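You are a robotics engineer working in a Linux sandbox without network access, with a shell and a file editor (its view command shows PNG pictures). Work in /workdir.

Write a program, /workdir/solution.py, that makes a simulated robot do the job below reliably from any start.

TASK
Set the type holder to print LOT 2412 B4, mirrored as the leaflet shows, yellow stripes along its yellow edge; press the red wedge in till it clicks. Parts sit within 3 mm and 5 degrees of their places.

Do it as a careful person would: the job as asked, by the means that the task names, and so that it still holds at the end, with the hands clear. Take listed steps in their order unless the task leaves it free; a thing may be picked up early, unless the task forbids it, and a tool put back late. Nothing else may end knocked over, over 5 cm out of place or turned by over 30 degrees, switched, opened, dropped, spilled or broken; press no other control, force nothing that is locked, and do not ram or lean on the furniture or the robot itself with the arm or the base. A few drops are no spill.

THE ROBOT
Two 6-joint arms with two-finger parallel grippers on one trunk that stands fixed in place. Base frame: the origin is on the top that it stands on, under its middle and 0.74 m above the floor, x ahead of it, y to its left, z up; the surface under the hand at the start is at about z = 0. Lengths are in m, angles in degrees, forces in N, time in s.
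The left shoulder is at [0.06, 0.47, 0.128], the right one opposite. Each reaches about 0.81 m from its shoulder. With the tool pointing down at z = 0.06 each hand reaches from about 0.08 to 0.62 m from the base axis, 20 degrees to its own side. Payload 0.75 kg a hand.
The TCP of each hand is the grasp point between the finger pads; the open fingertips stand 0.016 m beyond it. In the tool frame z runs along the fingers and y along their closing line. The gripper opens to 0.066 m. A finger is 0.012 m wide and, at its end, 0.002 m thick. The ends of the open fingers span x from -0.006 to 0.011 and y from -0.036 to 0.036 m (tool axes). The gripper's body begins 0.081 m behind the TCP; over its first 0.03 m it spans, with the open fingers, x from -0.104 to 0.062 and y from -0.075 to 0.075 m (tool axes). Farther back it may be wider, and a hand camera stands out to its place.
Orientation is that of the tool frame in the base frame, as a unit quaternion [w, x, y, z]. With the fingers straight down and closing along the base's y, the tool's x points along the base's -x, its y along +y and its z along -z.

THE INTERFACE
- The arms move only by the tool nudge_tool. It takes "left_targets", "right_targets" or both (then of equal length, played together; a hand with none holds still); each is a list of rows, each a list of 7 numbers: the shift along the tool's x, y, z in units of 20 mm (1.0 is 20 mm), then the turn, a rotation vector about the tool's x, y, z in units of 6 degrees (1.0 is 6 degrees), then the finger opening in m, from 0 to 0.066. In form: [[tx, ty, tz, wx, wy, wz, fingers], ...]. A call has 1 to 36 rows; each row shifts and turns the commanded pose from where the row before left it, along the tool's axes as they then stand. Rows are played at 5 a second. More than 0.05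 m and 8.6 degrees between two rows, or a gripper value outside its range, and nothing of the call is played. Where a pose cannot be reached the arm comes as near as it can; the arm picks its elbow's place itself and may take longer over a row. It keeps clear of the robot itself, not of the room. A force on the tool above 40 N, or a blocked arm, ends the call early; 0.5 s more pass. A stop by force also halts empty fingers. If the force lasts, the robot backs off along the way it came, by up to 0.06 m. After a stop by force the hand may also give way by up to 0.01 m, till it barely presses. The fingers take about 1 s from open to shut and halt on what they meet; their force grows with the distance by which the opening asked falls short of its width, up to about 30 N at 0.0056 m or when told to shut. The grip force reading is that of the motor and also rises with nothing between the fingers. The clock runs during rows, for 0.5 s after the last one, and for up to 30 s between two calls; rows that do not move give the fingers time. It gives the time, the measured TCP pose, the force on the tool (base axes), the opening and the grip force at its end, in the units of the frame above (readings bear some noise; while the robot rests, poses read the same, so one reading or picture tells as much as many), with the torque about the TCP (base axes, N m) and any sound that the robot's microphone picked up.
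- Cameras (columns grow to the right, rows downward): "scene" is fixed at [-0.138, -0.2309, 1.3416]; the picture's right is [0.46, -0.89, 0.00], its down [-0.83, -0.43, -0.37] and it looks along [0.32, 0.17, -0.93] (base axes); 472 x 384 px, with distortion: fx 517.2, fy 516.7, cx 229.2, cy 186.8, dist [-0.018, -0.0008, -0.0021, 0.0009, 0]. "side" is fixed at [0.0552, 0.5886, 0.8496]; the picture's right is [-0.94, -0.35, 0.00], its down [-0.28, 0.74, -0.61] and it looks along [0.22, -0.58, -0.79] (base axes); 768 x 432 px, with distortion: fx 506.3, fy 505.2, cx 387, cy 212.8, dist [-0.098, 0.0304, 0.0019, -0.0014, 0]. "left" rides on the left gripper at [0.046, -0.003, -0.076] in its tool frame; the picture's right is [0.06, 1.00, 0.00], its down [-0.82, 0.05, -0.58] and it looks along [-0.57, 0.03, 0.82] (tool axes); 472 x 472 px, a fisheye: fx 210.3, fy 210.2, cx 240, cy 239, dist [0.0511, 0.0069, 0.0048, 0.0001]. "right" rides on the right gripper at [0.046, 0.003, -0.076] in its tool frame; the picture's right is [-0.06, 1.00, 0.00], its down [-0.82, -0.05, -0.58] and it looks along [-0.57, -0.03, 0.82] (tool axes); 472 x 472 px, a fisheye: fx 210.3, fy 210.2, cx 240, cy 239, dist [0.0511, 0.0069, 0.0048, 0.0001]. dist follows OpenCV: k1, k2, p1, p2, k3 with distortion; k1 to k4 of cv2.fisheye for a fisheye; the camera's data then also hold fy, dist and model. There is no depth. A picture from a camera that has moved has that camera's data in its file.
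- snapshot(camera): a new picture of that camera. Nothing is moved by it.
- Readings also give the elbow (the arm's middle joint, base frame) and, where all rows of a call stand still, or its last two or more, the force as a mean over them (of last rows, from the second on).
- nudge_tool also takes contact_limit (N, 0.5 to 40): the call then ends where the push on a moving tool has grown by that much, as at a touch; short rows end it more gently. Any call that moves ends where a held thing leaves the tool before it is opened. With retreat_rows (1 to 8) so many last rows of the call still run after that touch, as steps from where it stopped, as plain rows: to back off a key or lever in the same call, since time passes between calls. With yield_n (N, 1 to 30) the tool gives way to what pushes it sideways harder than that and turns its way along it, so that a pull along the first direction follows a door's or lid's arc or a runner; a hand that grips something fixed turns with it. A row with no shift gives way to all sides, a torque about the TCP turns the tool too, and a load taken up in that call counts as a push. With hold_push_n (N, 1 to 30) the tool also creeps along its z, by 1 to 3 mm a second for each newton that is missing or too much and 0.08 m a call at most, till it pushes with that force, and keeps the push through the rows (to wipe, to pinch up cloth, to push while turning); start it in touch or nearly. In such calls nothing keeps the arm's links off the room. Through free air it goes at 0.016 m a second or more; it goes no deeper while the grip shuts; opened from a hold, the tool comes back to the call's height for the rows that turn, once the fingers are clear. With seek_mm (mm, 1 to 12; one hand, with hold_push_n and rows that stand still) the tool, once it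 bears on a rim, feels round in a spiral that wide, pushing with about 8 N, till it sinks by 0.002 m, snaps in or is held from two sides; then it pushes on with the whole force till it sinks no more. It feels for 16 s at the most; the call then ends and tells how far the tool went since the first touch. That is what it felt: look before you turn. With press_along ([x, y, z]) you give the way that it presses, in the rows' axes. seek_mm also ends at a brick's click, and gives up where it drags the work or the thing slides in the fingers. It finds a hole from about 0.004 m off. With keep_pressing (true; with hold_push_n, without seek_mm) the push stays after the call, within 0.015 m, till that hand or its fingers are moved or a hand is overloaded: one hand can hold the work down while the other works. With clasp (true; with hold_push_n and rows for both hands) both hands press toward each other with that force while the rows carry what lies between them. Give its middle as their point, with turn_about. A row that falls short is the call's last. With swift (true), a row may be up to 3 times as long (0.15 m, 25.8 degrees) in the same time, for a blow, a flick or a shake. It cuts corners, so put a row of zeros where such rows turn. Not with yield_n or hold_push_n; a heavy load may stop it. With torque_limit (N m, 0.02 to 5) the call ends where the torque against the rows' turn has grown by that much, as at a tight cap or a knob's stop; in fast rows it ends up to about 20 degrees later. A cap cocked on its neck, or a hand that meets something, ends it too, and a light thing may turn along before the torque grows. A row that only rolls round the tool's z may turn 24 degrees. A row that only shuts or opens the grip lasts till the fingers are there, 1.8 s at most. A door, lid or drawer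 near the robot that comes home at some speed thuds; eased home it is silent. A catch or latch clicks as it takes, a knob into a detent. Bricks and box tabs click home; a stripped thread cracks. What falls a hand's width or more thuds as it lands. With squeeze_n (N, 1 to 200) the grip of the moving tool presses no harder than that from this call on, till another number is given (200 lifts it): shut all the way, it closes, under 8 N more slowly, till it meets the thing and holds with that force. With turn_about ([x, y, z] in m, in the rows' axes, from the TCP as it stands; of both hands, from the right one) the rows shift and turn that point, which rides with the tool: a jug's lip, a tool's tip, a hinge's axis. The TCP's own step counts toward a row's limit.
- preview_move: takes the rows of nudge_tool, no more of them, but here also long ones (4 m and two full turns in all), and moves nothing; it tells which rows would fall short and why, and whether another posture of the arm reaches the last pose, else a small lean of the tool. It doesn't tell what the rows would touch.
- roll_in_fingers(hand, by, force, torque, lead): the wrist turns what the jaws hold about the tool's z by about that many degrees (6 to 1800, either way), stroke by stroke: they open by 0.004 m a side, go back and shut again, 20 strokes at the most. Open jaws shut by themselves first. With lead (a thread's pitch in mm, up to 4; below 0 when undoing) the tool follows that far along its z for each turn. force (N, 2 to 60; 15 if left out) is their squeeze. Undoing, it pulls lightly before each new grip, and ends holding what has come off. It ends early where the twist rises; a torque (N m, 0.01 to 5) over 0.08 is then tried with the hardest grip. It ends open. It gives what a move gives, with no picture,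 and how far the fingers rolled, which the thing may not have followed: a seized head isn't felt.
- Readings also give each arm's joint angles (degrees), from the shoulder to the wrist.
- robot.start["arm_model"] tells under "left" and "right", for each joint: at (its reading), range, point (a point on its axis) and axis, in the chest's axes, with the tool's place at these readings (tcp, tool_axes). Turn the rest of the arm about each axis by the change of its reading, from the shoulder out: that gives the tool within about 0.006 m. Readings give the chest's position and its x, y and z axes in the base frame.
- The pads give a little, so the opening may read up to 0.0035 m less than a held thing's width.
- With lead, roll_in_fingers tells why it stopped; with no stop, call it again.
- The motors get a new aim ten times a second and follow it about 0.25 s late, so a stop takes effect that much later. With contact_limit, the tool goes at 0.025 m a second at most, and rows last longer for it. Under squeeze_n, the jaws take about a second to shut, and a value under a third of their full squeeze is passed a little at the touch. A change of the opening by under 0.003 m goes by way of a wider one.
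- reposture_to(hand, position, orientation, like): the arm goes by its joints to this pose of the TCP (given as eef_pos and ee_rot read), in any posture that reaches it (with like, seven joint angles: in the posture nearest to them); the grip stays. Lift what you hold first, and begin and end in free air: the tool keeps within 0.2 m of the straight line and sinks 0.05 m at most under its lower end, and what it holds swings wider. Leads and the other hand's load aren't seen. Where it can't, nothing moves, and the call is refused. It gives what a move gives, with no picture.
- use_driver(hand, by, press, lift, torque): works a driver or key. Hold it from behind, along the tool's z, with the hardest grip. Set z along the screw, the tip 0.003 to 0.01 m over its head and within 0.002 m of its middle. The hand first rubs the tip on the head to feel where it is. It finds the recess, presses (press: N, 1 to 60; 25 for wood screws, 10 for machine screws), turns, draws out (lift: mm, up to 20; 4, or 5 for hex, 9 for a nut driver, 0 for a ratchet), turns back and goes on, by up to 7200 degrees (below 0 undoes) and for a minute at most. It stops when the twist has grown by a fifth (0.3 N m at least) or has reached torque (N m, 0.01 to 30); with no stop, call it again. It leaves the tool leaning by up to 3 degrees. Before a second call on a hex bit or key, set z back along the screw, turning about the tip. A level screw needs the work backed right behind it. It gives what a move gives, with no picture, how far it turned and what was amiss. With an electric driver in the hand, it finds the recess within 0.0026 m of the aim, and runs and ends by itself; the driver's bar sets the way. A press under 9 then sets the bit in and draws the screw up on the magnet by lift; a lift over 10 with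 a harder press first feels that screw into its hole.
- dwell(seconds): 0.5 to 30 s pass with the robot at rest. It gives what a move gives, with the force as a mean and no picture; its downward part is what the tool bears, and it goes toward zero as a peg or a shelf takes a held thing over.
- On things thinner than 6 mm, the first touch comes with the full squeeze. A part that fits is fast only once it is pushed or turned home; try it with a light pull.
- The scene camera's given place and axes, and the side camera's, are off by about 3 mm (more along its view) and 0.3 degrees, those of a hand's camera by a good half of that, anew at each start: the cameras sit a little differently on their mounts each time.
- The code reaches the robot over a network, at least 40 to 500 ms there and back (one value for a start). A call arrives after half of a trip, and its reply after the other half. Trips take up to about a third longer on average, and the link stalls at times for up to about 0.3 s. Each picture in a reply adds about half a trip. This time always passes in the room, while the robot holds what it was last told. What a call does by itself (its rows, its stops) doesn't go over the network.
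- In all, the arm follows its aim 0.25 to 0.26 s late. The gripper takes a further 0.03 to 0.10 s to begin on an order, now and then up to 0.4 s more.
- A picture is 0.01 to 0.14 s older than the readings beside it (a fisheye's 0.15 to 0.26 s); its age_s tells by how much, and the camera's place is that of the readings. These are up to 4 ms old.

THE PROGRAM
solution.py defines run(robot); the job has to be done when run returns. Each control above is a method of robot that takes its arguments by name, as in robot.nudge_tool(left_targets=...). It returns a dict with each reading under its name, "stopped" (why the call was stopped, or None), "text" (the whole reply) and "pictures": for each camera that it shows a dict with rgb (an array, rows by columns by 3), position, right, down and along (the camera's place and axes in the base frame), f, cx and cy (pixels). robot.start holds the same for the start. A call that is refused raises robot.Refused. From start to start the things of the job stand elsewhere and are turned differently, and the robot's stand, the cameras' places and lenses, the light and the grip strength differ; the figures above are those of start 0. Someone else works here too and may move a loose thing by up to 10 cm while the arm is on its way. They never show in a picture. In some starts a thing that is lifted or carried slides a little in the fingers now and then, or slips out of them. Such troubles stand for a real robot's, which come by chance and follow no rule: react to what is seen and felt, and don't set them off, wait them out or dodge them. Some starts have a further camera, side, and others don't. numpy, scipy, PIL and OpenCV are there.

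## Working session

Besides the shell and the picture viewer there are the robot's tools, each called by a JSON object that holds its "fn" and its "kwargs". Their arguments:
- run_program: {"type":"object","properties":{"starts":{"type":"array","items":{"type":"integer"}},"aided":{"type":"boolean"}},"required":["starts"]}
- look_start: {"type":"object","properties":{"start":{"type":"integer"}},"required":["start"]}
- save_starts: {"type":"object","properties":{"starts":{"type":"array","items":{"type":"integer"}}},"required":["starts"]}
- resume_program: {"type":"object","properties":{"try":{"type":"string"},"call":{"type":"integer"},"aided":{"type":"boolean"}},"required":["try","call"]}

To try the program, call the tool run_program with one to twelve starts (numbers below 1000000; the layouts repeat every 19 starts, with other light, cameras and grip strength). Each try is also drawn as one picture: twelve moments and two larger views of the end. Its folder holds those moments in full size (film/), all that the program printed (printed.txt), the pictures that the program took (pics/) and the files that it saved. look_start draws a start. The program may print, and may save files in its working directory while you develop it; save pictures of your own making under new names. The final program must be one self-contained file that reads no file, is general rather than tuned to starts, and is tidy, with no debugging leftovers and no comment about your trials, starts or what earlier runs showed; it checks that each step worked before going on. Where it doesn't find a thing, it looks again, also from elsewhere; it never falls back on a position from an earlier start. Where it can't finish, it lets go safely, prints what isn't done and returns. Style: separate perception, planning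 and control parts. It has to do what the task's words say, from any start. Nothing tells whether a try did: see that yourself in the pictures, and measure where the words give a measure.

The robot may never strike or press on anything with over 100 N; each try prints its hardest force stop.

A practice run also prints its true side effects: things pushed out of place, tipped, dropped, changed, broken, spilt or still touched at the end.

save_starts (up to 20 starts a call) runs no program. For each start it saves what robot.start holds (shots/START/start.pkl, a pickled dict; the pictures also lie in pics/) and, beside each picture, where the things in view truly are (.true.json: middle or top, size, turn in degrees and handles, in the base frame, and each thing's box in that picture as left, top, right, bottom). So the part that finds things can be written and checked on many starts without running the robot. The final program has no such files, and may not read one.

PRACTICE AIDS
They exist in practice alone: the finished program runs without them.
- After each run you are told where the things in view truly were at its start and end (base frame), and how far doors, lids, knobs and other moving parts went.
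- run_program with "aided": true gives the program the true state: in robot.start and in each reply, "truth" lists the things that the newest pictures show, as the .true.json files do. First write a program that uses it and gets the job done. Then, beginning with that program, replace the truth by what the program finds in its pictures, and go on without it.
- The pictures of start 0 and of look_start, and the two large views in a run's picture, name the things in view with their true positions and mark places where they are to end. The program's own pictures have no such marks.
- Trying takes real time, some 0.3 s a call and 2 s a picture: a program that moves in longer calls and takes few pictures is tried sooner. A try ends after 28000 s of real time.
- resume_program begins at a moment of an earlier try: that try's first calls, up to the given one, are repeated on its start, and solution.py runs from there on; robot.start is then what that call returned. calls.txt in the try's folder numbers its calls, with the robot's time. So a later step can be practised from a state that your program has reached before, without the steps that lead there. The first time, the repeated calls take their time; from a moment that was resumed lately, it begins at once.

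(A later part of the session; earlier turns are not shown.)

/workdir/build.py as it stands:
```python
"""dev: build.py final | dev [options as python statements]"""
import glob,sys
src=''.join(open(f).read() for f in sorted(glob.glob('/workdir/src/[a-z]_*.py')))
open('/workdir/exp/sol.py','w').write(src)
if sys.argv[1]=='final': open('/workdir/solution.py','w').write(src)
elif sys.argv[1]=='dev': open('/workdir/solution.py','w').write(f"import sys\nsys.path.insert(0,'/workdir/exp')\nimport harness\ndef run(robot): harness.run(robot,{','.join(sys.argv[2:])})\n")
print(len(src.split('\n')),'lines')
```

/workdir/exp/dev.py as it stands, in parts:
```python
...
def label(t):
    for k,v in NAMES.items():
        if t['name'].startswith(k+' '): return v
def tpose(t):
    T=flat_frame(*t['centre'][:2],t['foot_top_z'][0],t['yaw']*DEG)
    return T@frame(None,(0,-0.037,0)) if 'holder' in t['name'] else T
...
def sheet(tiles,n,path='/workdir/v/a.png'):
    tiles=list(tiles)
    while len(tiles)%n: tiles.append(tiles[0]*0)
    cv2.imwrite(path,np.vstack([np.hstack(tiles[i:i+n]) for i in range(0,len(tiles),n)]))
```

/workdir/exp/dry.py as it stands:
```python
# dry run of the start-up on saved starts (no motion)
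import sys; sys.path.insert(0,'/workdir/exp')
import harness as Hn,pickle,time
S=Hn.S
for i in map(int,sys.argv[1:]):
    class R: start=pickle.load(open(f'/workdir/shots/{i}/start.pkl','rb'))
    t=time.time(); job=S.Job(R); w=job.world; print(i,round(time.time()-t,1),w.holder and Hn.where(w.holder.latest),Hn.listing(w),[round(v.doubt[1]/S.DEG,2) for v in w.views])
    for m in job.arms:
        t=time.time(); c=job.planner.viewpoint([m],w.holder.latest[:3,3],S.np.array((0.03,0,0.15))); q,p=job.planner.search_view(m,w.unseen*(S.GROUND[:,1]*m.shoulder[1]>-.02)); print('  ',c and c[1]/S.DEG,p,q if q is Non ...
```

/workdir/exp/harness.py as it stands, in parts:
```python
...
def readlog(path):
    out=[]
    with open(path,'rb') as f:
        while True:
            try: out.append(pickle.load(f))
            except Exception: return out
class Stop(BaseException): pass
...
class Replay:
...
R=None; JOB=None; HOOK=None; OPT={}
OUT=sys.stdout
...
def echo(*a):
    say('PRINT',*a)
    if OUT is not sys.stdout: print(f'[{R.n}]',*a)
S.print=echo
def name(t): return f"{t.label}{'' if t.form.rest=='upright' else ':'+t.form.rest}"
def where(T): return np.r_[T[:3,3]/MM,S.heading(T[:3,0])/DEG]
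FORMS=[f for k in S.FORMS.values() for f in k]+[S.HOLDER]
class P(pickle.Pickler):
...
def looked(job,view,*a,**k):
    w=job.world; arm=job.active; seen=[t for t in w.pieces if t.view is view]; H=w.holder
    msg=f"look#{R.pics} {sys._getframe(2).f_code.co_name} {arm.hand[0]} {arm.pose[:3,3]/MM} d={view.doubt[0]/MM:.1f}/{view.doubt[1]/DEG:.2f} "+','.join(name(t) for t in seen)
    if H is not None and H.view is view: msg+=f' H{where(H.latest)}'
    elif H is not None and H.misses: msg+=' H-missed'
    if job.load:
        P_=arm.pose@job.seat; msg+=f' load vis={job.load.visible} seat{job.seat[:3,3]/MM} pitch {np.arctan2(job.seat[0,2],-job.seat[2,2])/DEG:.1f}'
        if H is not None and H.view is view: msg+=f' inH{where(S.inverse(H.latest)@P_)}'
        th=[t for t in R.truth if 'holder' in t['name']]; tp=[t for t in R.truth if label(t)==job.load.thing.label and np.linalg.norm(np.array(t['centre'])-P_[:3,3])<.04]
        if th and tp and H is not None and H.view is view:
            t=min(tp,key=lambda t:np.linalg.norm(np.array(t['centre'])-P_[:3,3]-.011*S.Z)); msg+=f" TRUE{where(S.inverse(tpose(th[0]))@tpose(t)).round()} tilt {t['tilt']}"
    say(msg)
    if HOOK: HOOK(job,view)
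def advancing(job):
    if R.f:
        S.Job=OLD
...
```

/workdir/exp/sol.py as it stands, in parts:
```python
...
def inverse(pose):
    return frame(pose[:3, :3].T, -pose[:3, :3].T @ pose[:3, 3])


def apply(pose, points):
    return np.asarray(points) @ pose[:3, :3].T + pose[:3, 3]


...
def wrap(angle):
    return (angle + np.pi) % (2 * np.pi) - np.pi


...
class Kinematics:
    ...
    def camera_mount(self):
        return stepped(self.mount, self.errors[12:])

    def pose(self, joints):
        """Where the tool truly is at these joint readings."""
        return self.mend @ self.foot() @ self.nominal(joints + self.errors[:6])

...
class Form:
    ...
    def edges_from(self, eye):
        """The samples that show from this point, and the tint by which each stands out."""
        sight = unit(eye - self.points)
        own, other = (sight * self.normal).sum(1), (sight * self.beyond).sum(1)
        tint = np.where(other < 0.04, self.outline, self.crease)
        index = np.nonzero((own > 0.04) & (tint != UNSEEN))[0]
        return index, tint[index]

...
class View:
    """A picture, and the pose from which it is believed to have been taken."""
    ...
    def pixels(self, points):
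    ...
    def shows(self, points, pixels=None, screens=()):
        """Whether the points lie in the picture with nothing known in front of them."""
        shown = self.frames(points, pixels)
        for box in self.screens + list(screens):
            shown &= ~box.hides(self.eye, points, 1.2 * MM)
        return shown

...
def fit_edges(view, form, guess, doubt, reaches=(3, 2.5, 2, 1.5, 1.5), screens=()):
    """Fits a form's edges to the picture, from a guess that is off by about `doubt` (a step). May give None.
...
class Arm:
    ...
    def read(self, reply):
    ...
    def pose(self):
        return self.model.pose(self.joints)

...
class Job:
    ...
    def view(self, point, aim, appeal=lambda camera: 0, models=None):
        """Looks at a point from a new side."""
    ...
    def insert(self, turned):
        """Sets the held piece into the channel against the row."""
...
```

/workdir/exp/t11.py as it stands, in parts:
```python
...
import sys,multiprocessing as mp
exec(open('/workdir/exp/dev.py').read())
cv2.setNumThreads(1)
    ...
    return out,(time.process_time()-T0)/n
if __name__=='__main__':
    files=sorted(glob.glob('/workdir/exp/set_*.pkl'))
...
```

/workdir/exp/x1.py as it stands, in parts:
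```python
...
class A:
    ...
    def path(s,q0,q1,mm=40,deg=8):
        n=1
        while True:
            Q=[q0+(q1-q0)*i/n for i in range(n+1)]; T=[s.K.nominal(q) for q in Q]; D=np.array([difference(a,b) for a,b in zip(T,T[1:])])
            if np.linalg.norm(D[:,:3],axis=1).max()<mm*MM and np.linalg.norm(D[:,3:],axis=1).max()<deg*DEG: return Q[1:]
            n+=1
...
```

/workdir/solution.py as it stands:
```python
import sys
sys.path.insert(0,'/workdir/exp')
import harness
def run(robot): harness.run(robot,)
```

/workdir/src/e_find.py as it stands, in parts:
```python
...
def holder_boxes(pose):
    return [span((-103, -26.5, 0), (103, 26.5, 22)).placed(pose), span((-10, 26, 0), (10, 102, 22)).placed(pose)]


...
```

```bash
cd /workdir && python3 - <<'EOF'
s=open('exp/harness.py').read()
s=s.replace("""    if HOOK: HOOK(job,view)
""","""    if HOOK: HOOK(job,view)
    if R.pics>=OPT.get('maxpics',999): raise Stop('maxpics')
""")
s=s.replace("""    if OUT is not sys.stdout: print(f'[{R.n}]',*a)
""","""    if OUT is not sys.stdout: print(f'[{R.n}]',*a)
    if a[0]=='Trying again:':
        OPT['maxset']=OPT.get('maxset',99)-1
        if OPT['maxset']<=0: raise Stop('maxset')
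""")
open('exp/harness.py','w').write(s)
EOF
python3 build.py dev upto=3 maxpics=50 maxset=3 && python3 exp/dry.py 0 5 2>&1 | tail
```

```text
1999 lines
0 2.8 [265.5 -33.    0.  -91.9] 8(254,152,1) 7(319,192,3) 4(201,-88,1) 2(346,-183,1) 3(228,-265,1) 5(232,-341,1) wedge(308,-316,1) [np.float64(1.19), np.float64(0.67)]
   [65.3 27.9 68.1  5.2 72.5  7.7] [0.4 0.4 0. ] [ -8.2 -34.1 142.   14.7  48.8  49.3] 0.1
   [65.2 32.3 56.8  1.4 91.3  4.9] [ 0.4 -0.4  0. ] [ 10.  -28.1 133.4   3.3  47.3   8.8] 0.1
5 1.9 [318.7 -15.6   0.  177.3] 7(352,245,3) O(305,104,3) 8(286,208,3) space(197,112,3) 2(325,-360,2) 2(403,-283,2) 3(338,-147,2) [np.float64(0.61), np.float64(1.05)]
   [62.3 29.1 65.  -3.9 73.1  2.1] [0.4 0.4 0. ] [ 13.5 -30.5 135.8  -1.7  47.5  12.4] 0.1
   [ 60.3  46.8  31.3   0.2 103.7   0.4] [ 0.4 -0.4  0. ] [ 12.6  -0.7 103.7   0.1  78.8 -77.3] 0.1
```

{"fn": "run_program", "kwargs": {"starts": [0,3], "aided": true}}

```text
start 0: the program ran to its end; ended at 374 s after 168 calls; force stops 0; side effects: none; picture: runs/010_start0/film.png
truly, at the start (base frame, m): type holder middle [0.285, -0.04, 0.011], turned -90.0 degrees; letter l type middle [0.034, -0.108, 0.011], turned 39.0 degrees; letter o type middle [0.032, 0.159, 0.011], turned 46.0 degrees; letter t type middle [0.493, 0.275, 0.011], turned -134.0 degrees; brass space middle [0.107, 0.139, 0.009], turned 82.0 degrees; figure two type middle [0.335, -0.19, 0.011], turned -111.0 degrees; figure four type middle [0.182, -0.097, 0.011], turned 58.0 degrees; figure one type middle [0.426, 0.372, 0.011], turned -110.0 degrees; figure two type middle [0.162, 0.0, 0.011], turned 155.0 degrees; brass space middle [0.445, 0.22, 0.009], turned 109.0 degrees; letter b type middle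 [0.143, 0.08, 0.011], turned -50.0 degrees; figure four type middle [0.378, 0.021, 0.011], turned 142.0 degrees; lock wedge middle [0.3, -0.325, 0.018], turned -104.0 degrees; figure seven type middle [0.293, 0.195, 0.016], turned -90.0 degrees; type case middle [0.262, 0.215, 0.005], turned -90.0 degrees; figure eight type middle [0.231, 0.155, 0.016], turned -90.0 degrees
truly, at the end (base frame, m): type holder middle [0.285, -0.04, 0.011], turned -90.0 degrees; letter l type middle [0.247, -0.122, 0.025], turned -90.0 degrees; letter o type middle [0.247, -0.105, 0.025], turned -90.0 degrees; letter t type middle [0.247, -0.089, 0.025], turned -89.0 degrees; brass space middle [0.107, 0.139, 0.009], turned 82.0 degrees; figure two type middle [0.335, -0.19, 0.011], turned -111.0 degrees; figure four type middle [0.182, -0.097, 0.011], turned 58.0 degrees; figure one type middle [0.426, 0.372, 0.011], turned -110.0 degrees; figure two type middle [0.162, 0.0, 0.011], turned 155.0 degrees; brass space middle [0.445, 0.22, 0.009], turned 109.0 degrees; letter b type middle [0.143, 0.08, 0.011], turned -50.0 degrees; figure four type middle [0.378, 0.021, 0.011], turned 142.0 degrees; lock wedge middle [0.3, -0.325, 0.018], turned -104.0 degrees; figure three type middle [0.217, -0.277, 0.016], turned -85.0 degrees; figure five type middle [0.223, -0.357, 0.016], turned -85.0 degrees; type case middle [0.253, -0.335, 0.005], turned -85.0 degrees
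[168] STOP maxpics
[168] end real 379s cpu 53s pics 50

start 3: the program ran to its end; ended at 300 s after 159 calls; force stops 0; side effects: type is still touched; picture: runs/010_start3/film.png
truly, at the start (base frame, m): type holder middle [0.377, 0.019, 0.011], turned 90.0 degrees; letter l type middle [0.171, -0.05, 0.011], turned 171.0 degrees; letter o type middle [0.276, 0.051, 0.011], turned 99.0 degrees; letter t type middle [0.481, 0.269, 0.011], turned 136.0 degrees; brass space middle [0.441, 0.375, 0.009], turned -110.0 degrees; figure two type middle [0.48, -0.092, 0.011], turned 113.0 degrees; figure four type middle [0.433, -0.359, 0.011], turned 87.0 degrees; figure one type middle [0.377, 0.451, 0.011], turned 43.0 degrees; figure two type middle [0.299, -0.442, 0.011], turned 115.0 degrees; brass space middle [0.218, 0.084, 0.009], turned 176.0 degrees; letter b type middle [0.107, 0.302, 0.011], turned -66.0 degrees; figure four type middle [0.169, -0.125, 0.011], turned 37.0 degrees; lock wedge middle [0.433, -0.313, 0.013], turned 179.0 degrees; figure three type middle [0.281, -0.185, 0.016], turned -90.0 degrees; type case middle [0.312, -0.245, 0.005], turned -90.0 degrees; figure five type middle [0.281, -0.265, 0.016], turned -90.0 degrees
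truly, at the end (base frame, m): type holder middle [0.377, 0.019, 0.011], turned 90.0 degrees; letter l type middle [0.415, 0.095, 0.073], turned 91.0 degrees; letter o type middle [0.276, 0.051, 0.011], turned 99.0 degrees; letter t type middle [0.481, 0.269, 0.011], turned 136.0 degrees; brass space middle [0.441, 0.375, 0.009], turned -110.0 degrees; figure two type middle [0.48, -0.092, 0.011], turned 113.0 degrees; figure four type middle [0.433, -0.359, 0.011], turned 87.0 degrees; figure one type middle [0.377, 0.451, 0.011], turned 43.0 degrees; figure two type middle [0.299, -0.442, 0.011], turned 115.0 degrees; brass space middle [0.218, 0.084, 0.009], turned 176.0 degrees; letter b type middle [0.107, 0.302, 0.011], turned -66.0 degrees; figure four type middle [0.169, -0.125, 0.011], turned 37.0 degrees; lock wedge middle [0.433, -0.313, 0.013], turned 179.0 degrees; figure seven type middle [0.343, 0.245, 0.016], turned -90.0 degrees; figure eight type middle [0.281, 0.205, 0.016], turned -90.0 degrees; leaflet middle [0.627, 0.073, 0.133], turned -89.0 degrees
[121] Trying again: the piece does not go into the holder
[159] STOP maxpics
[159] end real 335s cpu 55s pics 50
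```

```bash
cd /workdir && cut -c1-230 runs/010_start0/trace.txt | sed -n 1,110p
```

```text
[3 9s] look#1 view l [265.6 -15.5 129. ] d=0.9/0.60 4,2,4 H[241.8 -45.8   0.  -89.4]
[5 13s] forget 4 [183.5 -84.8   1.2  58.9]
[5 13s] look#2 view l [173.7 -67.3 120.9] d=1.0/0.48 2,4,B H[241.3 -38.3  -0.  -89. ]
[7 20s] look#3 view l [239.6   6.4  96.6] d=0.6/0.32 4,2,4,B H[242.  -37.3  -0.  -89.1]
[9 25s] look#4 search l [310.4 470.2 150.4] d=3.6/0.79 1
[11 31s] look#5 search l [128.3 273.3 165.8] d=2.3/0.35 8,O,space
[13 36s] look#6 search l [525.3 358.7 149. ] d=2.1/0.46 1,T,space
[15 42s] look#7 search l [ 98.3 129.  167.4] d=1.1/0.26 8,7,2,B,O,space H[244.  -37.4  -0.  -89.7]
[17 48s] look#8 search l [392.2  58.7 159.7] d=0.9/0.26 8,4,space H[244.8 -37.5  -0.  -89.3]
[19 53s] look#9 search l [180.6 336.7 160.4] d=1.2/0.25 8,7
[21 59s] look#10 search l [369.5 166.5 116.5] d=0.8/0.23 8,7,4,T,space H[244.7 -37.3  -0.  -89.4]
[23 68s] look#11 search l [443.1 578.  152.5] d=2.3/0.41 
[25 76s] look#12 search l [434.1  18.1 161.8] d=0.8/0.23 4
[27 83s] look#13 search l [198.5 537.1 157.8] d=1.5/0.46 
[29 90s] look#14 search l [430.9  25.7 149.9] d=0.8/0.21 4 H[244.5 -37.   -0.  -89.4]
[31 96s] look#15 search l [-27.1 258.8 159.4] d=1.2/0.28 space
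[34 107s] look#16 view r [227.2 -21.6 147.8] d=0.8/0.35 8,4,2,4,B,L H[231.6 -41.7  -0.  -90.9]
[36 112s] look#17 view r [ 290.6 -105.5  114.1] d=1.2/0.45 2,2 H[233.6 -37.5   0.  -89.8]
[38 117s] look#18 view r [175.3 -77.   85.3] d=1.0/0.32 4,space H[238.6 -36.4  -0.  -89.4]
[38 117s] surveyed 8(223,156,5) 7(285,196,5) 2(327,-183,0) 3(211,-271,2) 5(218,-349,2) wedge(294,-319,2) 4(370,22,-0) 2(156,1,0) 4(174,-95,1) B(136,80,-0) 1(418,372,1) O(25,159,-0) space(102,139,-1) T(484,276,1) space(436,222,1) L
[38 117s] == advance 0 [] real 119s cpu 28s
[38 117s] pick L [  31.1 -107.2    1.    40.7] right lean 24 open 42 cost 2.0 -> slot
[40 135s]    glide approach z=50.8 err(tool) [-1.7  2.3  0.9 -0.4 -0.2 -0.2] F [ 0.3 -0.6  1.3] w 42.0
[41 135s] look#19 as_planned r [  26.1 -118.2   49.4] d=1.3/0.49 L
[42 139s]    glide pick z=39.6 err(tool) [ 0.8 -0.8  0.2  0.2 -0.  -0.2] F [ 0.7 -1.2  0.6] w 42.0
[43 140s]    glide pick z=31.6 err(tool) [-0.3  0.4 -0.7  0.2 -0.   0.1] F [-0.2  1.3  1.6] w 42.0
[44 142s]    glide pick z=25.6 err(tool) [-0.6  0.1 -0.2  0.  -0.2  0. ] F [-0.5  0.4  2.4] w 42.0
[45 142s] look#20 as_planned r [  20.7 -112.7   25.3] d=1.3/0.48 L
[46 144s]    fingers 0 -> 26.9
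[46 144s] forget L [  27.2 -107.7    0.6   39. ]
[47 147s]    glide rise z=85.0 err(tool) [-0.9  2.2  1.1 -0.4  0.1  0.2] F [ 0.3  0.8 -1.9] w 26.9
[49 153s] look#21 look_at_load r [ 235.5 -106.9   79.7] d=0.7/0.28 2,3 H[237.4 -38.8  -0.  -89.6] load vis=True seat[-4.2  0.8 23.3] pitch 23.5 inH[73.8 -3.7 56.7  0.6] TRUE[74. -4. 59.  1.] tilt 1
[50 157s]    glide insert z=65.0 err(tool) [-1.4  0.2 -0.6  0.1  0.1 -0.5] F [1.6 4.1 0. ] w 26.9
[51 158s]    glide insert z=56.0 err(tool) [-0.4  1.9  0.2 -0.2 -0.  -0.6] F [-0.6  0.7  1.5] w 26.9
[52 160s]    glide insert z=49.0 err(tool) [ 0.2 -1.2  0.2  0.  -0.1  0.3] F [-0.8  0.9  1.9] w 26.9
[53 160s] look#22 look_at_load r [ 240.2 -113.4   50. ] d=0.6/0.26 2 H[237.4 -38.8  -0.  -89.5] load vis=True seat[-4.2  0.5 23.2] pitch 23.5 inH[80.   1.4 27.  -0.3] TRUE[80.  1. 29.  0.] tilt 0
[54 163s]    glide insert z=46.5 err(tool) [-0.1  0.8  0.7 -0.2  0.1 -0.2] F [0.2 0.7 0.6] w 26.9
[55 165s]    glide insert z=41.0 err(tool) [ 0.4  0.2 -0.6 -0.   0.2 -0.1] F [0.8 0.5 0.7] w 26.9
[56 167s]    glide insert z=37.8 err(tool) [ 0.2  0.4 -0.5  0.2  0.1 -0.2] F [0.1 0.5 0.9] w 26.9
[57 168s]    glide insert z=37.8 err(tool) [-0.5 -0.  -0.4  0.2  0.3  0.2] F [ 2.3  5.6 -0.8] w 26.9
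[58 168s] look#23 look_at_load r [ 238.3 -116.    38.5] d=0.6/0.25 2 H[237.2 -38.6  -0.  -89.5] load vis=True seat[-2.3  0.4 19.4] pitch 24.8 inH[83.1 -0.  19.8 -0.2] TRUE[83. -1. 16.  0.] tilt 1
[59 172s]    glide rise z=85.0 err(tool) [-0.8 -0.9 -0.2 -0.   0.3 -0.2] F [-0.3 -0.8 -2.6] w 26.9
[61 173s] look#24 look_at_load r [ 238. -112.   85.] d=0.5/0.24 2,3 H[237.6 -39.   -0.  -89.4] load vis=True seat[-3.8  0.4 22.6] pitch 22.9 inH[79.  -0.8 62.9  0.1] TRUE[79. -2. 64.  0.] tilt 2
[62 177s]    glide insert z=64.3 err(tool) [ 0.3  0.1 -0.8 -0.3 -0.1  0.3] F [1.3 1.9 1. ] w 26.9
[63 179s]    glide insert z=55.3 err(tool) [-0.1 -0.3 -0.4  0.2 -0.1  0. ] F [-0.3  0.9  1.1] w 26.9
[64 180s]    glide insert z=48.3 err(tool) [-0.3  1.1 -0.9  0.2 -0.1 -0.1] F [1.3 1.8 1.6] w 26.9
[65 180s] look#25 look_at_load r [ 238.  -112.4   49.6] d=0.5/0.23 2 H[237.5 -38.8  -0.  -89.5] load vis=True seat[-3.9  0.4 23. ] pitch 22.5 inH[78.9 -0.7 26.9  0.3] TRUE[79. -1. 27.  0.] tilt 1
[66 183s]    glide insert z=46.3 err(tool) [ 0.4  0.8  1.1 -0.2  0.6 -0.2] F [ 0.  -1.4  0.9] w 26.9
[67 185s]    glide insert z=40.8 err(tool) [-0.6  0.3  0.3  0.  -0.1 -0.3] F [-0.2  0.5  0.3] w 26.9
[68 186s]    glide insert z=37.6 err(tool) [-1.   0.  -0.3 -0.  -0.3 -0.1] F [0.4 1.9 7. ] w 26.9
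[69 188s]    glide insert z=37.6 err(tool) [-1.3 -0.1 -0.9  0.1 -0.6 -0. ] F [ 1.5  4.4 -2.3] w 26.9
[70 188s] look#26 look_at_load r [ 238.6 -115.2   38.3] d=0.5/0.23 2 H[237.2 -38.6  -0.  -89.5] load vis=True seat[ 0.1  0.  15.5] pitch 25.1 inH[82.6  0.5 24.  -0.3] TRUE[82. -1. 16.  0.] tilt 2
[71 192s]    glide rise z=85.0 err(tool) [-0.4  0.3  0.4  0.2 -0.5 -0.1] F [ 1.2 -0.2 -2.4] w 26.9
[73 193s] look#27 look_at_load r [ 238.3 -111.5   84.7] d=0.5/0.22 2,3 H[237.9 -39.1  -0.  -89.5] load vis=True seat[-2.7  0.1 21.5] pitch 21.2 inH[79.1 -0.6 64.   0. ] TRUE[78. -2. 63.  0.] tilt 2
[74 197s]    glide insert z=63.1 err(tool) [-1.2  0.5 -0.3  0.2 -0.2 -0.2] F [1.6 4.4 0.1] w 26.9
[75 199s]    glide insert z=54.1 err(tool) [-0.4  0.1  1.   0.1 -0.1 -0.2] F [1.  0.5 1.1] w 26.9
[76 200s]    glide insert z=47.1 err(tool) [ 0.6 -0.6  0.6 -0.2  0.6 -0.1] F [0.2 0.4 0.5] w 26.9
[77 200s] look#28 look_at_load r [ 239.7 -113.8   47.2] d=0.5/0.22 2 H[237.6 -38.8  -0.  -89.5] load vis=True seat[-4.  -0.1 16.3] pitch 40.8 inH[77.4  1.3 30.6  0. ] TRUE[80.  0. 25.  0.] tilt 2
[78 205s]    glide insert z=38.5 err(tool) [-0.5 -0.1 -1.1  0.2 -0.2  0.2] F [-1.5 -5.2  0.5] w 26.9
[79 207s]    glide insert z=33.0 err(tool) [ 0.6 -0.6 -2.5  0.1 -0.4  0.1] F [ 0.6  6.5 10.3] w 26.9
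[80 207s] look#29 look_at_load r [ 238.9 -108.7   36.1] d=0.5/0.23 2,3 H[237.5 -38.4  -0.  -89.4] load vis=True seat[-3.5 -0.2 15.2] pitch 38.1 inH[77.5  0.5 22.3  0.1] TRUE[79. -1. 14. -1.] tilt 17
[81 210s]    glide insert z=32.1 err(tool) [ 2.  -1.3 -4.4  0.2 -0.6  0.1] F [2.  5.6 3.3] w 26.9
[82 212s]    glide insert z=32.1 err(tool) [ 1.8 -2.5 -4.3  0.3 -0.6  0.1] F [ 1.8  4.9 12.5] w 26.9
[83 213s]    glide insert z=32.1 err(tool) [ 1.8 -3.7 -4.3  0.5 -0.6  0.2] F [ 6.2  7.2 15.8] w 26.9
[84 214s]    glide insert z=32.1 err(tool) [ 1.9 -4.8 -4.4  0.5 -0.7  0.2] F [ 5.2  8.4 14.8] w 26.9
[85 217s]    glide insert z=32.1 err(tool) [ 2.   0.3 -4.1  0.3  0.  -0. ] F [-3.1 -4.1  6.2] w 26.9
[86 218s]    glide insert z=32.1 err(tool) [ 2.1  1.9 -3.9  0.3 -0.2 -0. ] F [-3.5  2.1 14.1] w 26.9
[87 220s]    glide insert z=32.1 err(tool) [ 1.9  2.8 -4.2  0.4 -0.3 -0.1] F [-7.5 -6.4 10.1] w 26.9
[88 222s]    glide insert z=32.1 err(tool) [ 1.7  4.4 -4.3  0.4 -0.3 -0.1] F [-8.4 -9.6  8.1] w 26.9
[89 224s]    glide rise z=85.0 err(tool) [ 0.8 -0.6  0.3 -0.2  0.1  0.3] F [-0.6 -0.9 -2. ] w 26.9
[91 225s] look#30 look_at_load r [ 237.3 -111.9   85.1] d=0.5/0.22 2,3,5,wedge H[237.9 -38.4  -0.  -89.4] load vis=True seat[-3.1  0.  22.2] pitch 21.3 inH[84.7 -1.9 65.7  0.4] TRUE[81. -3. 63.  0.] tilt 15
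[92 229s]    glide insert z=63.9 err(tool) [-0.7 -1.6 -3.6  0.3 -0.7  0.2] F [ 2.1  3.8 -0.2] w 26.9
[93 231s]    glide insert z=54.9 err(tool) [-1.3  1.7  1.2 -0.1  0.  -0.1] F [ 0.2 -0.4  1. ] w 26.9
[94 232s]    glide insert z=47.9 err(tool) [ 0.6 -0.3 -0.5  0.1  0.2 -0. ] F [-0.6 -0.2  2.1] w 26.9
[95 232s] look#31 look_at_load r [ 239.9 -112.7   48.7] d=0.5/0.20 2 H[237.6 -38.9  -0.  -89.4] load vis=True seat[-3.3  0.2 22.9] pitch 20.8 inH[79.1  1.  26.2 -0.2] TRUE[79.  0. 26.  0.] tilt 2
[96 235s]    glide insert z=46.1 err(tool) [-0.  -0.9 -0.5  0.1 -0.1 -0.1] F [ 1.6  4.7 -0.7] w 26.9
[97 237s]    glide insert z=40.6 err(tool) [ 0.8  0.2  0.6 -0.1  0.2 -0.2] F [0.5 0.  0.8] w 26.9
[98 239s]    glide insert z=37.4 err(tool) [ 0.5  0.1 -0.  -0.2  0.1 -0.2] F [1.3 1.4 5.3] w 26.9
[99 241s]    glide insert z=37.4 err(tool) [ 0.  -0.4 -0.3 -0.2 -0.1  0.3] F [ 1.1  3.7 -0.7] w 26.9
[100 241s] look#32 look_at_load r [ 238.7 -117.1   38.1] d=0.5/0.20 2 H[237.1 -38.6  -0.  -89.4] load vis=True seat[-1.6  0.1 19.2] pitch 22.8 inH[83.8  0.4 19.6 -0.3] TRUE[83. -1. 15. -1.] tilt 3
[101 244s]    glide rise z=85.0 err(tool) [ 1.   1.   1.1 -0.1  0.1  0.2] F [-0.3 -1.  -2.5] w 26.9
[103 245s] look#33 look_at_load r [ 239.4 -112.1   84.4] d=0.5/0.19 2,3 H[237.9 -39.   -0.  -89.4] load vis=True seat[-2.9  0.1 22.2] pitch 20.7 inH[79.1  0.2 62.9 -0.4] TRUE[78. -1. 63.  0.] tilt 0
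[104 249s]    glide insert z=63.8 err(tool) [-0.9  0.3 -0.2  0.  -0.1 -0.4] F [1.4 3.7 0. ] w 26.9
[105 251s]    glide insert z=54.8 err(tool) [-0.4  0.1  0.4 -0.1 -0.1 -0. ] F [0.5 1.1 2.3] w 26.9
[106 252s]    glide insert z=47.8 err(tool) [ 0.9  0.   0.4 -0.1 -0.1 -0.1] F [0.  0.2 2. ] w 26.9
[107 252s] look#34 look_at_load r [ 239.3 -113.7   48.1] d=0.5/0.19 2 H[237.6 -39.   -0.  -89.4] load vis=True seat[-3.2  0.2 22.8] pitch 20.4 inH[79.8  0.4 25.7  0.3] TRUE[80.  0. 25.  0.] tilt 3
[108 255s]    glide insert z=46.0 err(tool) [-0.2 -0.4  1.   0.1 -0.   0.2] F [-0.8  1.4  1.3] w 26.9
[109 257s]    glide insert z=40.5 err(tool) [ 0.5 -0.1 -0.6 -0.1  0.1  0.1] F [-0.5 -0.5  0.6] w 26.9
[110 258s]    glide insert z=37.3 err(tool) [ 0.4 -0.2 -0.3 -0.2  0.2  0.1] F [0.1 1.5 5.7] w 26.9
[111 261s]    glide insert z=37.3 err(tool) [-0.6  0.3 -0.7 -0.1 -0.   0. ] F [0.6 4.7 0.1] w 26.9
[112 261s] look#35 look_at_load r [ 238.6 -116.4   38.1] d=0.5/0.19 2 H[237.1 -38.6  -0.  -89.4] load vis=True seat[-1.9  0.1 22.7] pitch 17.1 inH[83.9  0.2 16.1 -0.1] TRUE[82. -1. 15.  0.] tilt 3
[113 263s]    fingers 37 -> 36.7
[114 265s]    glide rise z=85.0 err(tool) [ 0.7  0.5 -0.9 -0.2  0.1  0. ] F [-0.2  0.  -2.3] w 36.7
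[115 265s] look#36 check_newest r [ 239.  -117.8   85.5] d=0.5/0.18 2,3 H[237.7 -39.1  -0.  -89.3]
[115 265s]    row + [-2.]
[115 265s] == advance 1 [-2.] real 274s cpu 42s
[115 265s] pick O [ 23.4 158.5  -0.2  47.4] left lean 12 open 42 cost 2.3 -> slot
[118 277s]    glide approach z=51.8 err(tool) [ 0.8  0.1 -0.6  0.   0.1 -0.1] F [0.1 0.2 1.8] w 42.0
[119 277s] look#37 as_planned l [ 23.5 158.7  52.2] d=1.0/0.26 B,O
[120 280s]    glide pick z=42.1 err(tool) [-0.5 -1.2 -0.1 -0.1 -0.4 -0.1] F [ 0.1 -0.2  1.7] w 42.0
[121 281s]    glide pick z=34.1 err(tool) [ 0.4  0.1 -0.   0.3  0.1 -0.1] F [-0.4 -1.   1.9] w 42.0
[122 283s]    glide pick z=28.1 err(tool) [-1.3  0.2  0.  -0.3  0.  -0.4] F [-0.3  0.8  1.5] w 42.0
[123 283s] look#38 as_planned l [ 24.5 160.6  28.2] d=1.0/0.26 O
[124 285s]    fingers 0 -> 26.9
[124 285s] forget O [ 23.2 158.9   0.   45.8]
[125 287s]    glide rise z=85.0 err(tool) [ 0.8  0.1  1.2 -0.1 -0.1  0.2] F [-0.1 -0.9 -2.8] w 26.9
[127 295s] look#39 look_at_load l [ 237.8 -102.1   82.5] d=0.5/0.19 3,wedge,4 H[238.9 -39.1  -0.  -89.7] load vis=True seat[ 7.9 -0.1 27.7] pitch -12.4 inH[60.9 -1.9 53.8 -0.4] TRUE[61. -3. 56.  0.] tilt 1
[127 295s]    row ? [-2.]
[128 298s]    glide insert z=70.8 err(tool) [ 2.8  0.8  7.1 -0.3  0.7  0.2] F [ 2.5 -7.8  0.1] w 26.9
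[129 300s]    glide insert z=61.8 err(tool) [-0.3 -1.5  0.8  0.3  0.   0.2] F [ 2.4 -7.6  0.3] w 26.9
```

```bash
cd /workdir && cat > exp/rp.py <<'EOF'
"""replay RUN with the run's own sol.py; dumps every look as (picture, pose, mount, width, load, holder, row, truth) -> exp/looks_RUN.pkl"""
import sys,os,pickle,copy
run=sys.argv[1]; sys.path.insert(0,'/workdir/exp'); sys.path.insert(0,f'/workdir/runs/{run}')
import harness as Hn
S=Hn.S; out=[]; before={}
def pre(job): before['seen']=job.load and job.load.seen.copy()
Hn.wrap(S.Job,'look',pre)
def hook(job,view):
    w=job.world; arm=job.active
    out.append(dict(n=Hn.R.pics,pic=Hn.R.picture,pose=view.pose,doubt=view.doubt,mount=arm.model.camera_mount(),width=arm.width,hand=arm.hand,truth=Hn.R.truth,
        load=job.load and (job.load.thing.label,job.load.thing.form.kind,job.load.thing.form.rest,before['seen'],job.load.seen.copy(),job.load.visible),
        holder=w.holder and w.holder.latest,hseen=w.holder is not None and w.holder.view is view,row=list(w.row),leaflet=w.leaflet,
        pieces=[(t.label,t.form.kind,t.form.rest,t.latest,t.view is view) for t in w.pieces]))
Hn.HOOK=hook; Hn.OUT=open('/dev/null','w')
Hn.run(Hn.Replay(Hn.readlog(f'/workdir/runs/{run}/log.pkl')),write=False)
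pickle.dump(out,open(f'/workdir/exp/looks_{run}.pkl','wb')); print(len(out),'looks')
EOF
(python3 exp/rp.py 010_start0 & python3 exp/rp.py 010_start3; wait) 2>&1 | tail; ls runs/010_start0
```

```text
[121] Trying again: the piece does not go into the holder
[159] STOP log ends
[159] end real 75s cpu 73s pics 50
50 looks
[168] STOP log ends
[168] end real 76s cpu 78s pics 50
50 looks
calls.txt
ck115.pkl
ck139.pkl
ck38.pkl
film
film.png
log.pkl
pics
printed.txt
sol.py
solution.py
trace.txt
```

```bash
cd /workdir && cat > exp/t13.py <<'EOF'
# overlay of the held piece: truth (green) and estimate (magenta)
exec(open('/workdir/exp/dev.py').read())
def trueload(L):
    th=[t for t in L['truth'] if 'holder' in t['name']]
    est=L['pose']@L['load'][4]
    tp=[t for t in L['truth'] if label(t)==L['load'][0] and np.linalg.norm(np.array(t['centre'])-est[:3,3])<.05]
    if not(th and tp): return None
    return L['holder']@inverse(tpose(th[0]))@tpose(tp[0])
def tile(L,poses,k=5):
    view=View(L['pic'],L['pose'],L['doubt'],L['mount'],L['width']); form=[f for f in FORMS[L['load'][1]] if f.rest==L['load'][2]][0]
    c=np.array([240,215]); x0,y0=c-(60,55); im=cv2.resize(L['pic']['rgb'][y0:y0+95,x0:x0+120,::-1],None,fx=k,fy=k,interpolation=cv2.INTER_CUBIC)
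    for P,col in poses:
        if P is None: continue
        i,_=form.edges_from(apply(inverse(P),view.eye)); X_=apply(P,form.points[i]); ok=view.shows(X_); uv=(view.pixels(X_)[ok]-(x0,y0)+.5)*k-.5
        for u in uv: cv2.circle(im,tuple((u*8).astype(int)),12,col,-1,cv2.LINE_AA,3)
    cv2.putText(im,str(L['n']),(3,20),0,.7,(0,255,0),2)
    return im
if __name__=='__main__':
    LL=pickle.load(open(f'/workdir/exp/looks_{sys.argv[1]}.pkl','rb'))
    sheet([tile(LL[i-1],[(LL[i-1]['pose']@LL[i-1]['load'][4],(255,0,255))],4) for i in map(int,sys.argv[2:])],3)
EOF
python3 exp/t13.py 010_start0 21 22 23 28 40 41; grep -c . runs/010_start0/trace.txt; grep "load vis" runs/010_start0/trace.txt | tail -12 | sed 's/.*look#/#/; s/look_at_load.*load//' ; echo; grep "load vis" runs/010_start3/trace.txt | sed 's/.*look#/#/; s/look_at_load.*load//' | head -14
```

```text
159
#31  vis=True seat[-3.3  0.2 22.9] pitch 20.8 inH[79.1  1.  26.2 -0.2] TRUE[79.  0. 26.  0.] tilt 2
#32  vis=True seat[-1.6  0.1 19.2] pitch 22.8 inH[83.8  0.4 19.6 -0.3] TRUE[83. -1. 15. -1.] tilt 3
#33  vis=True seat[-2.9  0.1 22.2] pitch 20.7 inH[79.1  0.2 62.9 -0.4] TRUE[78. -1. 63.  0.] tilt 0
#34  vis=True seat[-3.2  0.2 22.8] pitch 20.4 inH[79.8  0.4 25.7  0.3] TRUE[80.  0. 25.  0.] tilt 3
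#35  vis=True seat[-1.9  0.1 22.7] pitch 17.1 inH[83.9  0.2 16.1 -0.1] TRUE[82. -1. 15.  0.] tilt 3
#39  vis=True seat[ 7.9 -0.1 27.7] pitch -12.4 inH[60.9 -1.9 53.8 -0.4] TRUE[61. -3. 56.  0.] tilt 1
#40  vis=True seat[ 7.9 -0.1 26.8] pitch -12.2 inH[60.4 -0.7 26.7 -0.4] TRUE[61. -2. 28.  0.] tilt 1
#41  vis=True seat[ 7.4 -0.5 26.1] pitch -7.4 inH[66.5 -0.1 16.8  0.1] TRUE[67. -1. 17.  0.] tilt 1
#45  vis=True seat[ 8.  -0.1 26.6] pitch -13.8 inH[43.5  1.7 54.  -0.4] TRUE[44.  1. 55.  0.] tilt 1
#46  vis=True seat[ 7.6 -0.1 26.4] pitch -12.3 inH[45.2 -0.4 26.8 -0.4] TRUE[45. -1. 27.  0.] tilt 2
#47  vis=True seat[ 7.5 -0.  25.8] pitch -16.2 inH[44.9  0.4 20.7 -0.1] TRUE[45. -1. 21.  0.] tilt 1
#48  vis=True seat[12.  -0.1 23. ] pitch -49.0 inH[43.5 -0.3 16.7 -0.2] TRUE[48. -1. 15.  0.] tilt 4

#25  vis=True seat[ 3.5  0.1 25.3] pitch 1.0 inH[76.9  3.1 58.3  0.5] TRUE[78.  4. 59.  1.] tilt 0
#26  vis=True seat[ 4.2 -0.3 23.4] pitch 2.2 inH[79.7 -0.5 28.3 -0.4] TRUE[79. -1. 26.  1.] tilt 2
#27  vis=True seat[ 4.4  0.  21.1] pitch 7.8 inH[82.3  0.  17.9  0. ] TRUE[82.  0. 14.  1.] tilt 3
#28  vis=True seat[ 3.4 -0.1 25.2] pitch 2.2 inH[77.4 -0.1 62.3  0.1] TRUE[77.  0. 62.  1.] tilt 8
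#29  vis=True seat[ 3.8 -0.2 24.5] pitch 1.7 inH[79.5 -0.3 26.6 -0.4] TRUE[79.  0. 26.  1.] tilt 3
#30  vis=True seat[ 4.5 -0.6 21.9] pitch 4.6 inH[80.7 -0.2 22.4 -0.2] TRUE[80.  0. 19.  1.] tilt 3
#31  vis=True seat[ 7.1 -0.3 21.4] pitch -2.3 inH[83.3  0.1 18.2 -0.1] TRUE[80.  0. 14.  1.] tilt 5
#32  vis=True seat[ 3.9 -0.3 24.6] pitch 0.6 inH[76.5 -0.8 60.5  0.2] TRUE[77.  0. 60.  2.] tilt 2
#33  vis=True seat[ 3.9 -0.2 24.4] pitch 1.9 inH[77.8  0.3 27.4  0.3] TRUE[78.  0. 26.  2.] tilt 2
#34  vis=True seat[ 4.7 -0.9 21.7] pitch 4.5 inH[78.8 -0.  22.8 -0.4] TRUE[78.  0. 19.  1.] tilt 3
#35  vis=True seat[ 6.8 -0.7 21.1] pitch -0.7 inH[83.1  0.5 18.4  0.1] TRUE[80.  0. 14.  2.] tilt 5
#36  vis=True seat[ 3.7 -0.5 25. ] pitch 0.8 inH[75.6 -0.4 59.5  0.1] TRUE[76.  0. 60.  2.] tilt 2
#37  vis=True seat[ 4.  -0.6 24.1] pitch 2.2 inH[78.9  0.1 27.7 -0.1] TRUE[79.  0. 27.  2.] tilt 2
#38  vis=True seat[ 4.6 -0.8 20.8] pitch 7.9 inH[83.   0.7 19.2 -0.1] TRUE[82.  0. 14.  2.] tilt 4
```

View /workdir/v/a.png

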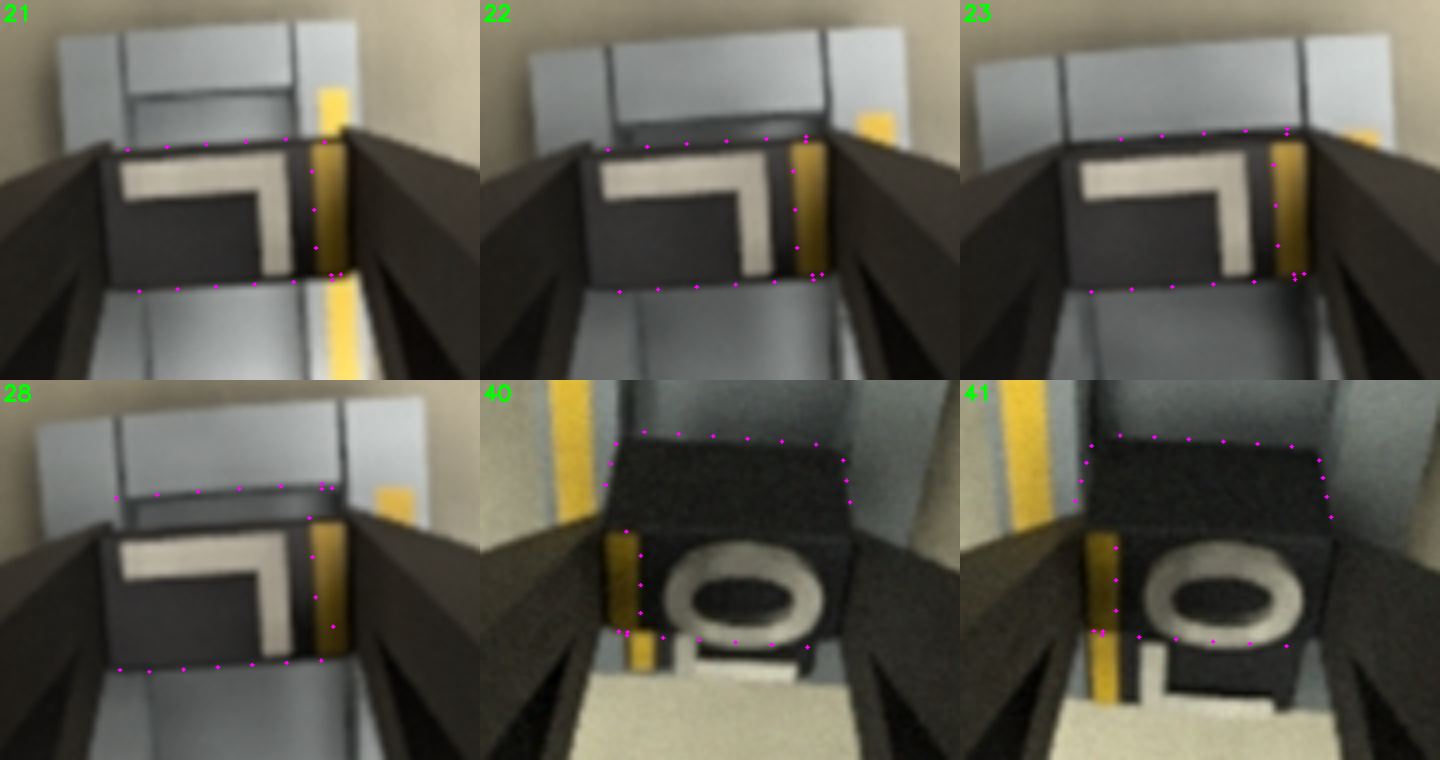

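```bash
cd /workdir && cat > /tmp/q.py <<'EOF'
__name__='x'
exec(open('/workdir/exp/t13.py').read())
for run in '010_start0','010_start3':
    LL=pickle.load(open(f'/workdir/exp/looks_{run}.pkl','rb')); first=None
    for L in LL:
        if not L['load']: first=None; continue
        if first is None: first=L['load'][3]; print('---',L['load'][0],(L['mount']@first)[:3,3]/MM)
        th=[t for t in L['truth'] if 'holder' in t['name']]; est=L['pose']@first
        tp=[t for t in L['truth'] if label(t)==L['load'][0] and np.linalg.norm(np.array(t['centre'])-est[:3,3])<.05]
        if th and tp:
            c=apply(inverse(tpose(th[0])),tp[0]['centre']); e=apply(inverse(L['holder'])@est,[0,0,.011]); print(L['n'],((e-c)/MM).round(1),tp[0]['tilt'],round(np.arccos(est[2,2])/DEG,1),end=' | ')
print(tp[0])
EOF
python3 /tmp/q.py
```

```text
--- L [-4.15 -0.51 22.89]
21 [-0.4  1.9 -2. ] 1 1.3 | 22 [-0.1  1.8 -2. ] 0 0.4 | 23 [-0.3  2.2 -0.5] 1 0.3 | 24 [-0.6  2.4 -2. ] 2 0.8 | 25 [-0.4  1.6 -1.5] 1 1.1 | 26 [-0.6  2.4 -1. ] 2 2.2 | 27 [-0.2  2.4 -2.3] 2 1.0 | 28 [-0.2  2.2 -1. ] 2 2.3 | 29 [-0.2  2.3 -1.2] 17 16.4 | 30 [ 0.4  2.2 -1.4] 15 14.1 | 31 [-0.6  2.2 -1.5] 2 2.6 | 32 [-0.   2.4 -0.2] 3 3.5 | 33 [ 0.   2.3 -1.7] 0 1.1 | 34 [-0.9  1.6 -1.2] 3 3.5 | 35 [ 0.1  2.4 -0.2] 3 3.8 | --- O [ 7.88  0.01 27.01]
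39 [-0.2  1.4 -1.5] 1 0.8 | 40 [-0.5  1.4 -1.5] 1 0.5 | 41 [-0.8  1.5 -1.2] 1 0.5 | --- T [ 7.84  0.   27.27]
45 [-0.1  0.8 -1.6] 1 1.0 | 46 [-0.2  0.8 -2. ] 2 1.9 | 47 [-0.1  1.5 -1.8] 1 0.6 | 48 [-0.1  1.  -1.2] 4 4.4 | --- L [ 3.86  0.   26.37]
25 [-0.7 -0.9 -1.8] 0 0.9 | 26 [ 0.1  0.3 -1.8] 2 1.0 | 27 [-0.5  0.1 -2.5] 3 1.9 | 28 [-0.4  0.  -2.2] 8 7.5 | 29 [-0.  -0.3 -2.6] 3 2.7 | 30 [-0.3 -0.7 -2.3] 3 2.2 | 31 [-0.5 -0.1 -2.3] 5 4.2 | 32 [-0.3 -0.8 -2.6] 2 2.7 | 33 [-0.4  0.4 -1.8] 2 1.3 | 34 [-0.3 -0.6 -2.2] 3 2.7 | 35 [-0.3  0.  -2.4] 5 4.7 | 36 [-0.4 -0.5 -2.3] 2 2.0 | 37 [-0.5 -0.1 -2.1] 2 2.0 | 38 [-0.1  0.3 -1.8] 4 3.1 | 39 [-0.2 -0.  -2.3] 9 8.1 | 40 [-0.1  0.3 -1.7] 4 3.1 | 41 [ 0.   0.1 -2.2] 4 4.0 | 42 [-0.7 -1.1 -1.9] 8 7.0 | --- L [ 2.97 -0.   27.17]
46 [-0.2 -0.5 -1.8] 1 0.2 | 47 [-0.5  0.1 -1. ] 2 2.3 | 48 [ 0.3  0.  -1.3] 2 2.4 | 49 [ 0.5 -0.  -1.3] 5 5.5 | 50 [ 0.5 -0.2 -0.8] 7 7.2 | {'name': 'letter l type', 'centre': [0.415, 0.095, 0.073], 'size': [0.016, 0.028, 0.022], 'yaw': 91.0, 'tilt': 7, 'foot_top_z': [0.061, 0.085]}
```

```bash
cd /workdir && cat > exp/t14.py <<'EOF'
__name__='x'
exec(open('/workdir/exp/t13.py').read())
import copy
def tight(view,form,seen,mount,screens,first):
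    seat=mount@seen; axes=np.abs(seat[:3,:3].T)
    doubt=np.r_[axes@[0.4*MM,(1.5 if first else .4)*MM,0.2*MM],axes@[0.3*DEG,0.7*DEG,0.5*DEG]]
    v=copy.copy(view); v.fingers=None
    s=fit_edges(v,form,view.pose@seen,doubt,(4,3,2,1.5) if first else (2,1.5),screens)
    s2=fit_edges(view,form,s.pose,doubt/100,(1.5,),screens)
    return s,s2
for run in sys.argv[1:]:
    LL=pickle.load(open(f'/workdir/exp/looks_{run}.pkl','rb')); seen=None
    for L in LL:
        if not L['load']: seen=None; continue
        first=seen is None
        if first: seen=L['load'][3]; print('\n---',L['load'][0],(L['mount']@seen)[:3,3]/MM)
        view=View(L['pic'],L['pose'],L['doubt'],L['mount'],L['width']); form=[f for f in FORMS[L['load'][1]] if f.rest==L['load'][2]][0]
        s,s2=tight(view,form,seen,L['mount'],holder_boxes(L['holder'])[:1],first); seen=inverse(view.pose)@s.pose; est=s.pose
        th=[t for t in L['truth'] if 'holder' in t['name']]
        tp=[t for t in L['truth'] if label(t)==L['load'][0] and np.linalg.norm(np.array(t['centre'])-est[:3,3])<.05]
        if th and tp:
            c=apply(inverse(tpose(th[0])),tp[0]['centre']); e=apply(inverse(L['holder'])@est,[0,0,.011]); print(L['n'],((e-c)/MM).round(1),tp[0]['tilt'],round(np.arccos(est[2,2])/DEG,1),f'y{(L["mount"]@seen)[1,3]/MM:.1f} s{s.support:.2f}',s2 and round(s2.support,2),end=' | ')
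EOF
python3 exp/t14.py 010_start0 010_start3
```

```text
--- L [-4.15 -0.51 22.89]
21 [-0.4  0.9 -2. ] 1 1.3 y0.5 s0.69 0.69 | 22 [-0.   0.8 -2. ] 0 0.4 y0.2 s0.66 0.74 | 23 [-0.3  1.1 -0.4] 1 0.3 y0.2 s0.47 0.44 | 24 [-0.6  1.3 -1.8] 2 0.7 y0.3 s0.70 0.79 | 25 [-0.4  0.6 -1.3] 1 1.2 y0.2 s0.67 0.73 | 26 [-0.6  1.4 -0.6] 2 2.2 y0.2 s0.52 0.54 | 27 [-0.2  1.4 -1.9] 2 0.9 y0.2 s0.71 0.78 | 28 [-0.2  1.2 -0.5] 2 2.4 y0.1 s0.68 0.76 | 29 [-0.4  1.3 -0.7] 17 16.2 y0.1 s0.41 0.35 | 30 [ 0.3  1.2 -0.8] 15 13.9 y0.1 s0.69 0.72 | 31 [-0.6  1.2 -0.9] 2 2.7 y0.1 s0.68 0.77 | 32 [0.1 1.5 0.5] 3 3.7 y0.1 s0.51 0.49 | 33 [ 0.1  1.3 -1. ] 0 1.3 y0.1 s0.69 0.78 | 34 [-0.8  0.6 -0.4] 3 3.7 y0.1 s0.67 0.76 | 35 [0.1 1.4 0.6] 3 4.0 y0.1 s0.53 0.59 | 
--- O [ 7.88  0.01 27.01]
39 [-0.4  1.3 -1.6] 1 0.6 y-0.1 s0.56 0.39 | 40 [-0.5  1.3 -1.5] 1 0.6 y-0.1 s0.51 0.38 | 41 [-0.7  1.4 -1.2] 1 0.6 y-0.1 s0.50 0.36 | 
--- T [ 7.84  0.   27.27]
45 [ 0.3  0.6 -1.5] 1 1.2 y-0.2 s0.63 0.57 | 46 [ 0.2  0.6 -1.8] 2 1.8 y-0.1 s0.47 0.36 | 47 [ 0.3  1.4 -1.6] 1 0.3 y-0.1 s0.52 0.36 | 48 [ 0.2  0.9 -1. ] 4 4.1 y-0.1 s0.59 0.5 | 
--- L [ 3.86  0.   26.37]
25 [-1.2 -1.1 -1.7] 0 0.8 y0.2 s0.73 0.59 | 26 [-0.5  0.2 -1.6] 2 1.0 y0.0 s0.59 0.48 | 27 [-0.9  0.  -2.3] 3 2.0 y0.1 s0.57 0.42 | 28 [-0.9 -0.1 -1.9] 8 7.3 y0.1 s0.64 0.5 | 29 [-0.5 -0.3 -2.2] 3 2.3 y-0.0 s0.64 0.55 | 30 [-0.7 -0.7 -1.9] 3 1.8 y-0.1 s0.54 0.43 | 31 [-0.8 -0.2 -1.9] 5 3.9 y0.1 s0.57 0.5 | 32 [-0.6 -1.  -2.1] 2 3.2 y0.1 s0.64 0.55 | 33 [-0.7  0.1 -1.3] 2 1.1 y0.1 s0.62 0.56 | 34 [-0.7 -0.8 -1.6] 3 2.0 y0.1 s0.59 0.47 | 35 [-0.6 -0.2 -1.8] 5 3.8 y0.1 s0.60 0.51 | 36 [-0.6 -0.7 -1.7] 2 2.5 y0.0 s0.63 0.56 | 37 [-0.8 -0.3 -1.4] 2 1.6 y-0.0 s0.61 0.54 | 38 [-0.3  0.1 -1.1] 4 2.4 y0.0 s0.59 0.52 | 39 [-0.4 -0.2 -1.6] 9 6.9 y-0.0 s0.62 0.53 | 40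 [-0.3  0.1 -1. ] 4 2.0 y-0.0 s0.61 0.5 | 41 [-0.2 -0.  -1.4] 4 3.0 y-0.0 s0.59 0.51 | 42 [-0.9 -1.  -1.1] 8 5.5 y0.0 s0.72 0.59 | 
--- L [ 2.97 -0.   27.17]
46 [-0.4 -0.6 -1.7] 1 0.6 y0.0 s0.73 0.45 | 47 [-0.8  0.  -0.9] 2 1.3 y0.0 s0.63 0.45 | 48 [ 0.1 -0.1 -1.2] 2 1.6 y0.1 s0.58 0.4 | 49 [ 0.5 -0.1 -1.2] 5 4.6 y0.1 s0.62 0.49 | 50 [ 0.4 -0.4 -0.7] 7 5.9 y0.1 s0.61 0.43 | 
```

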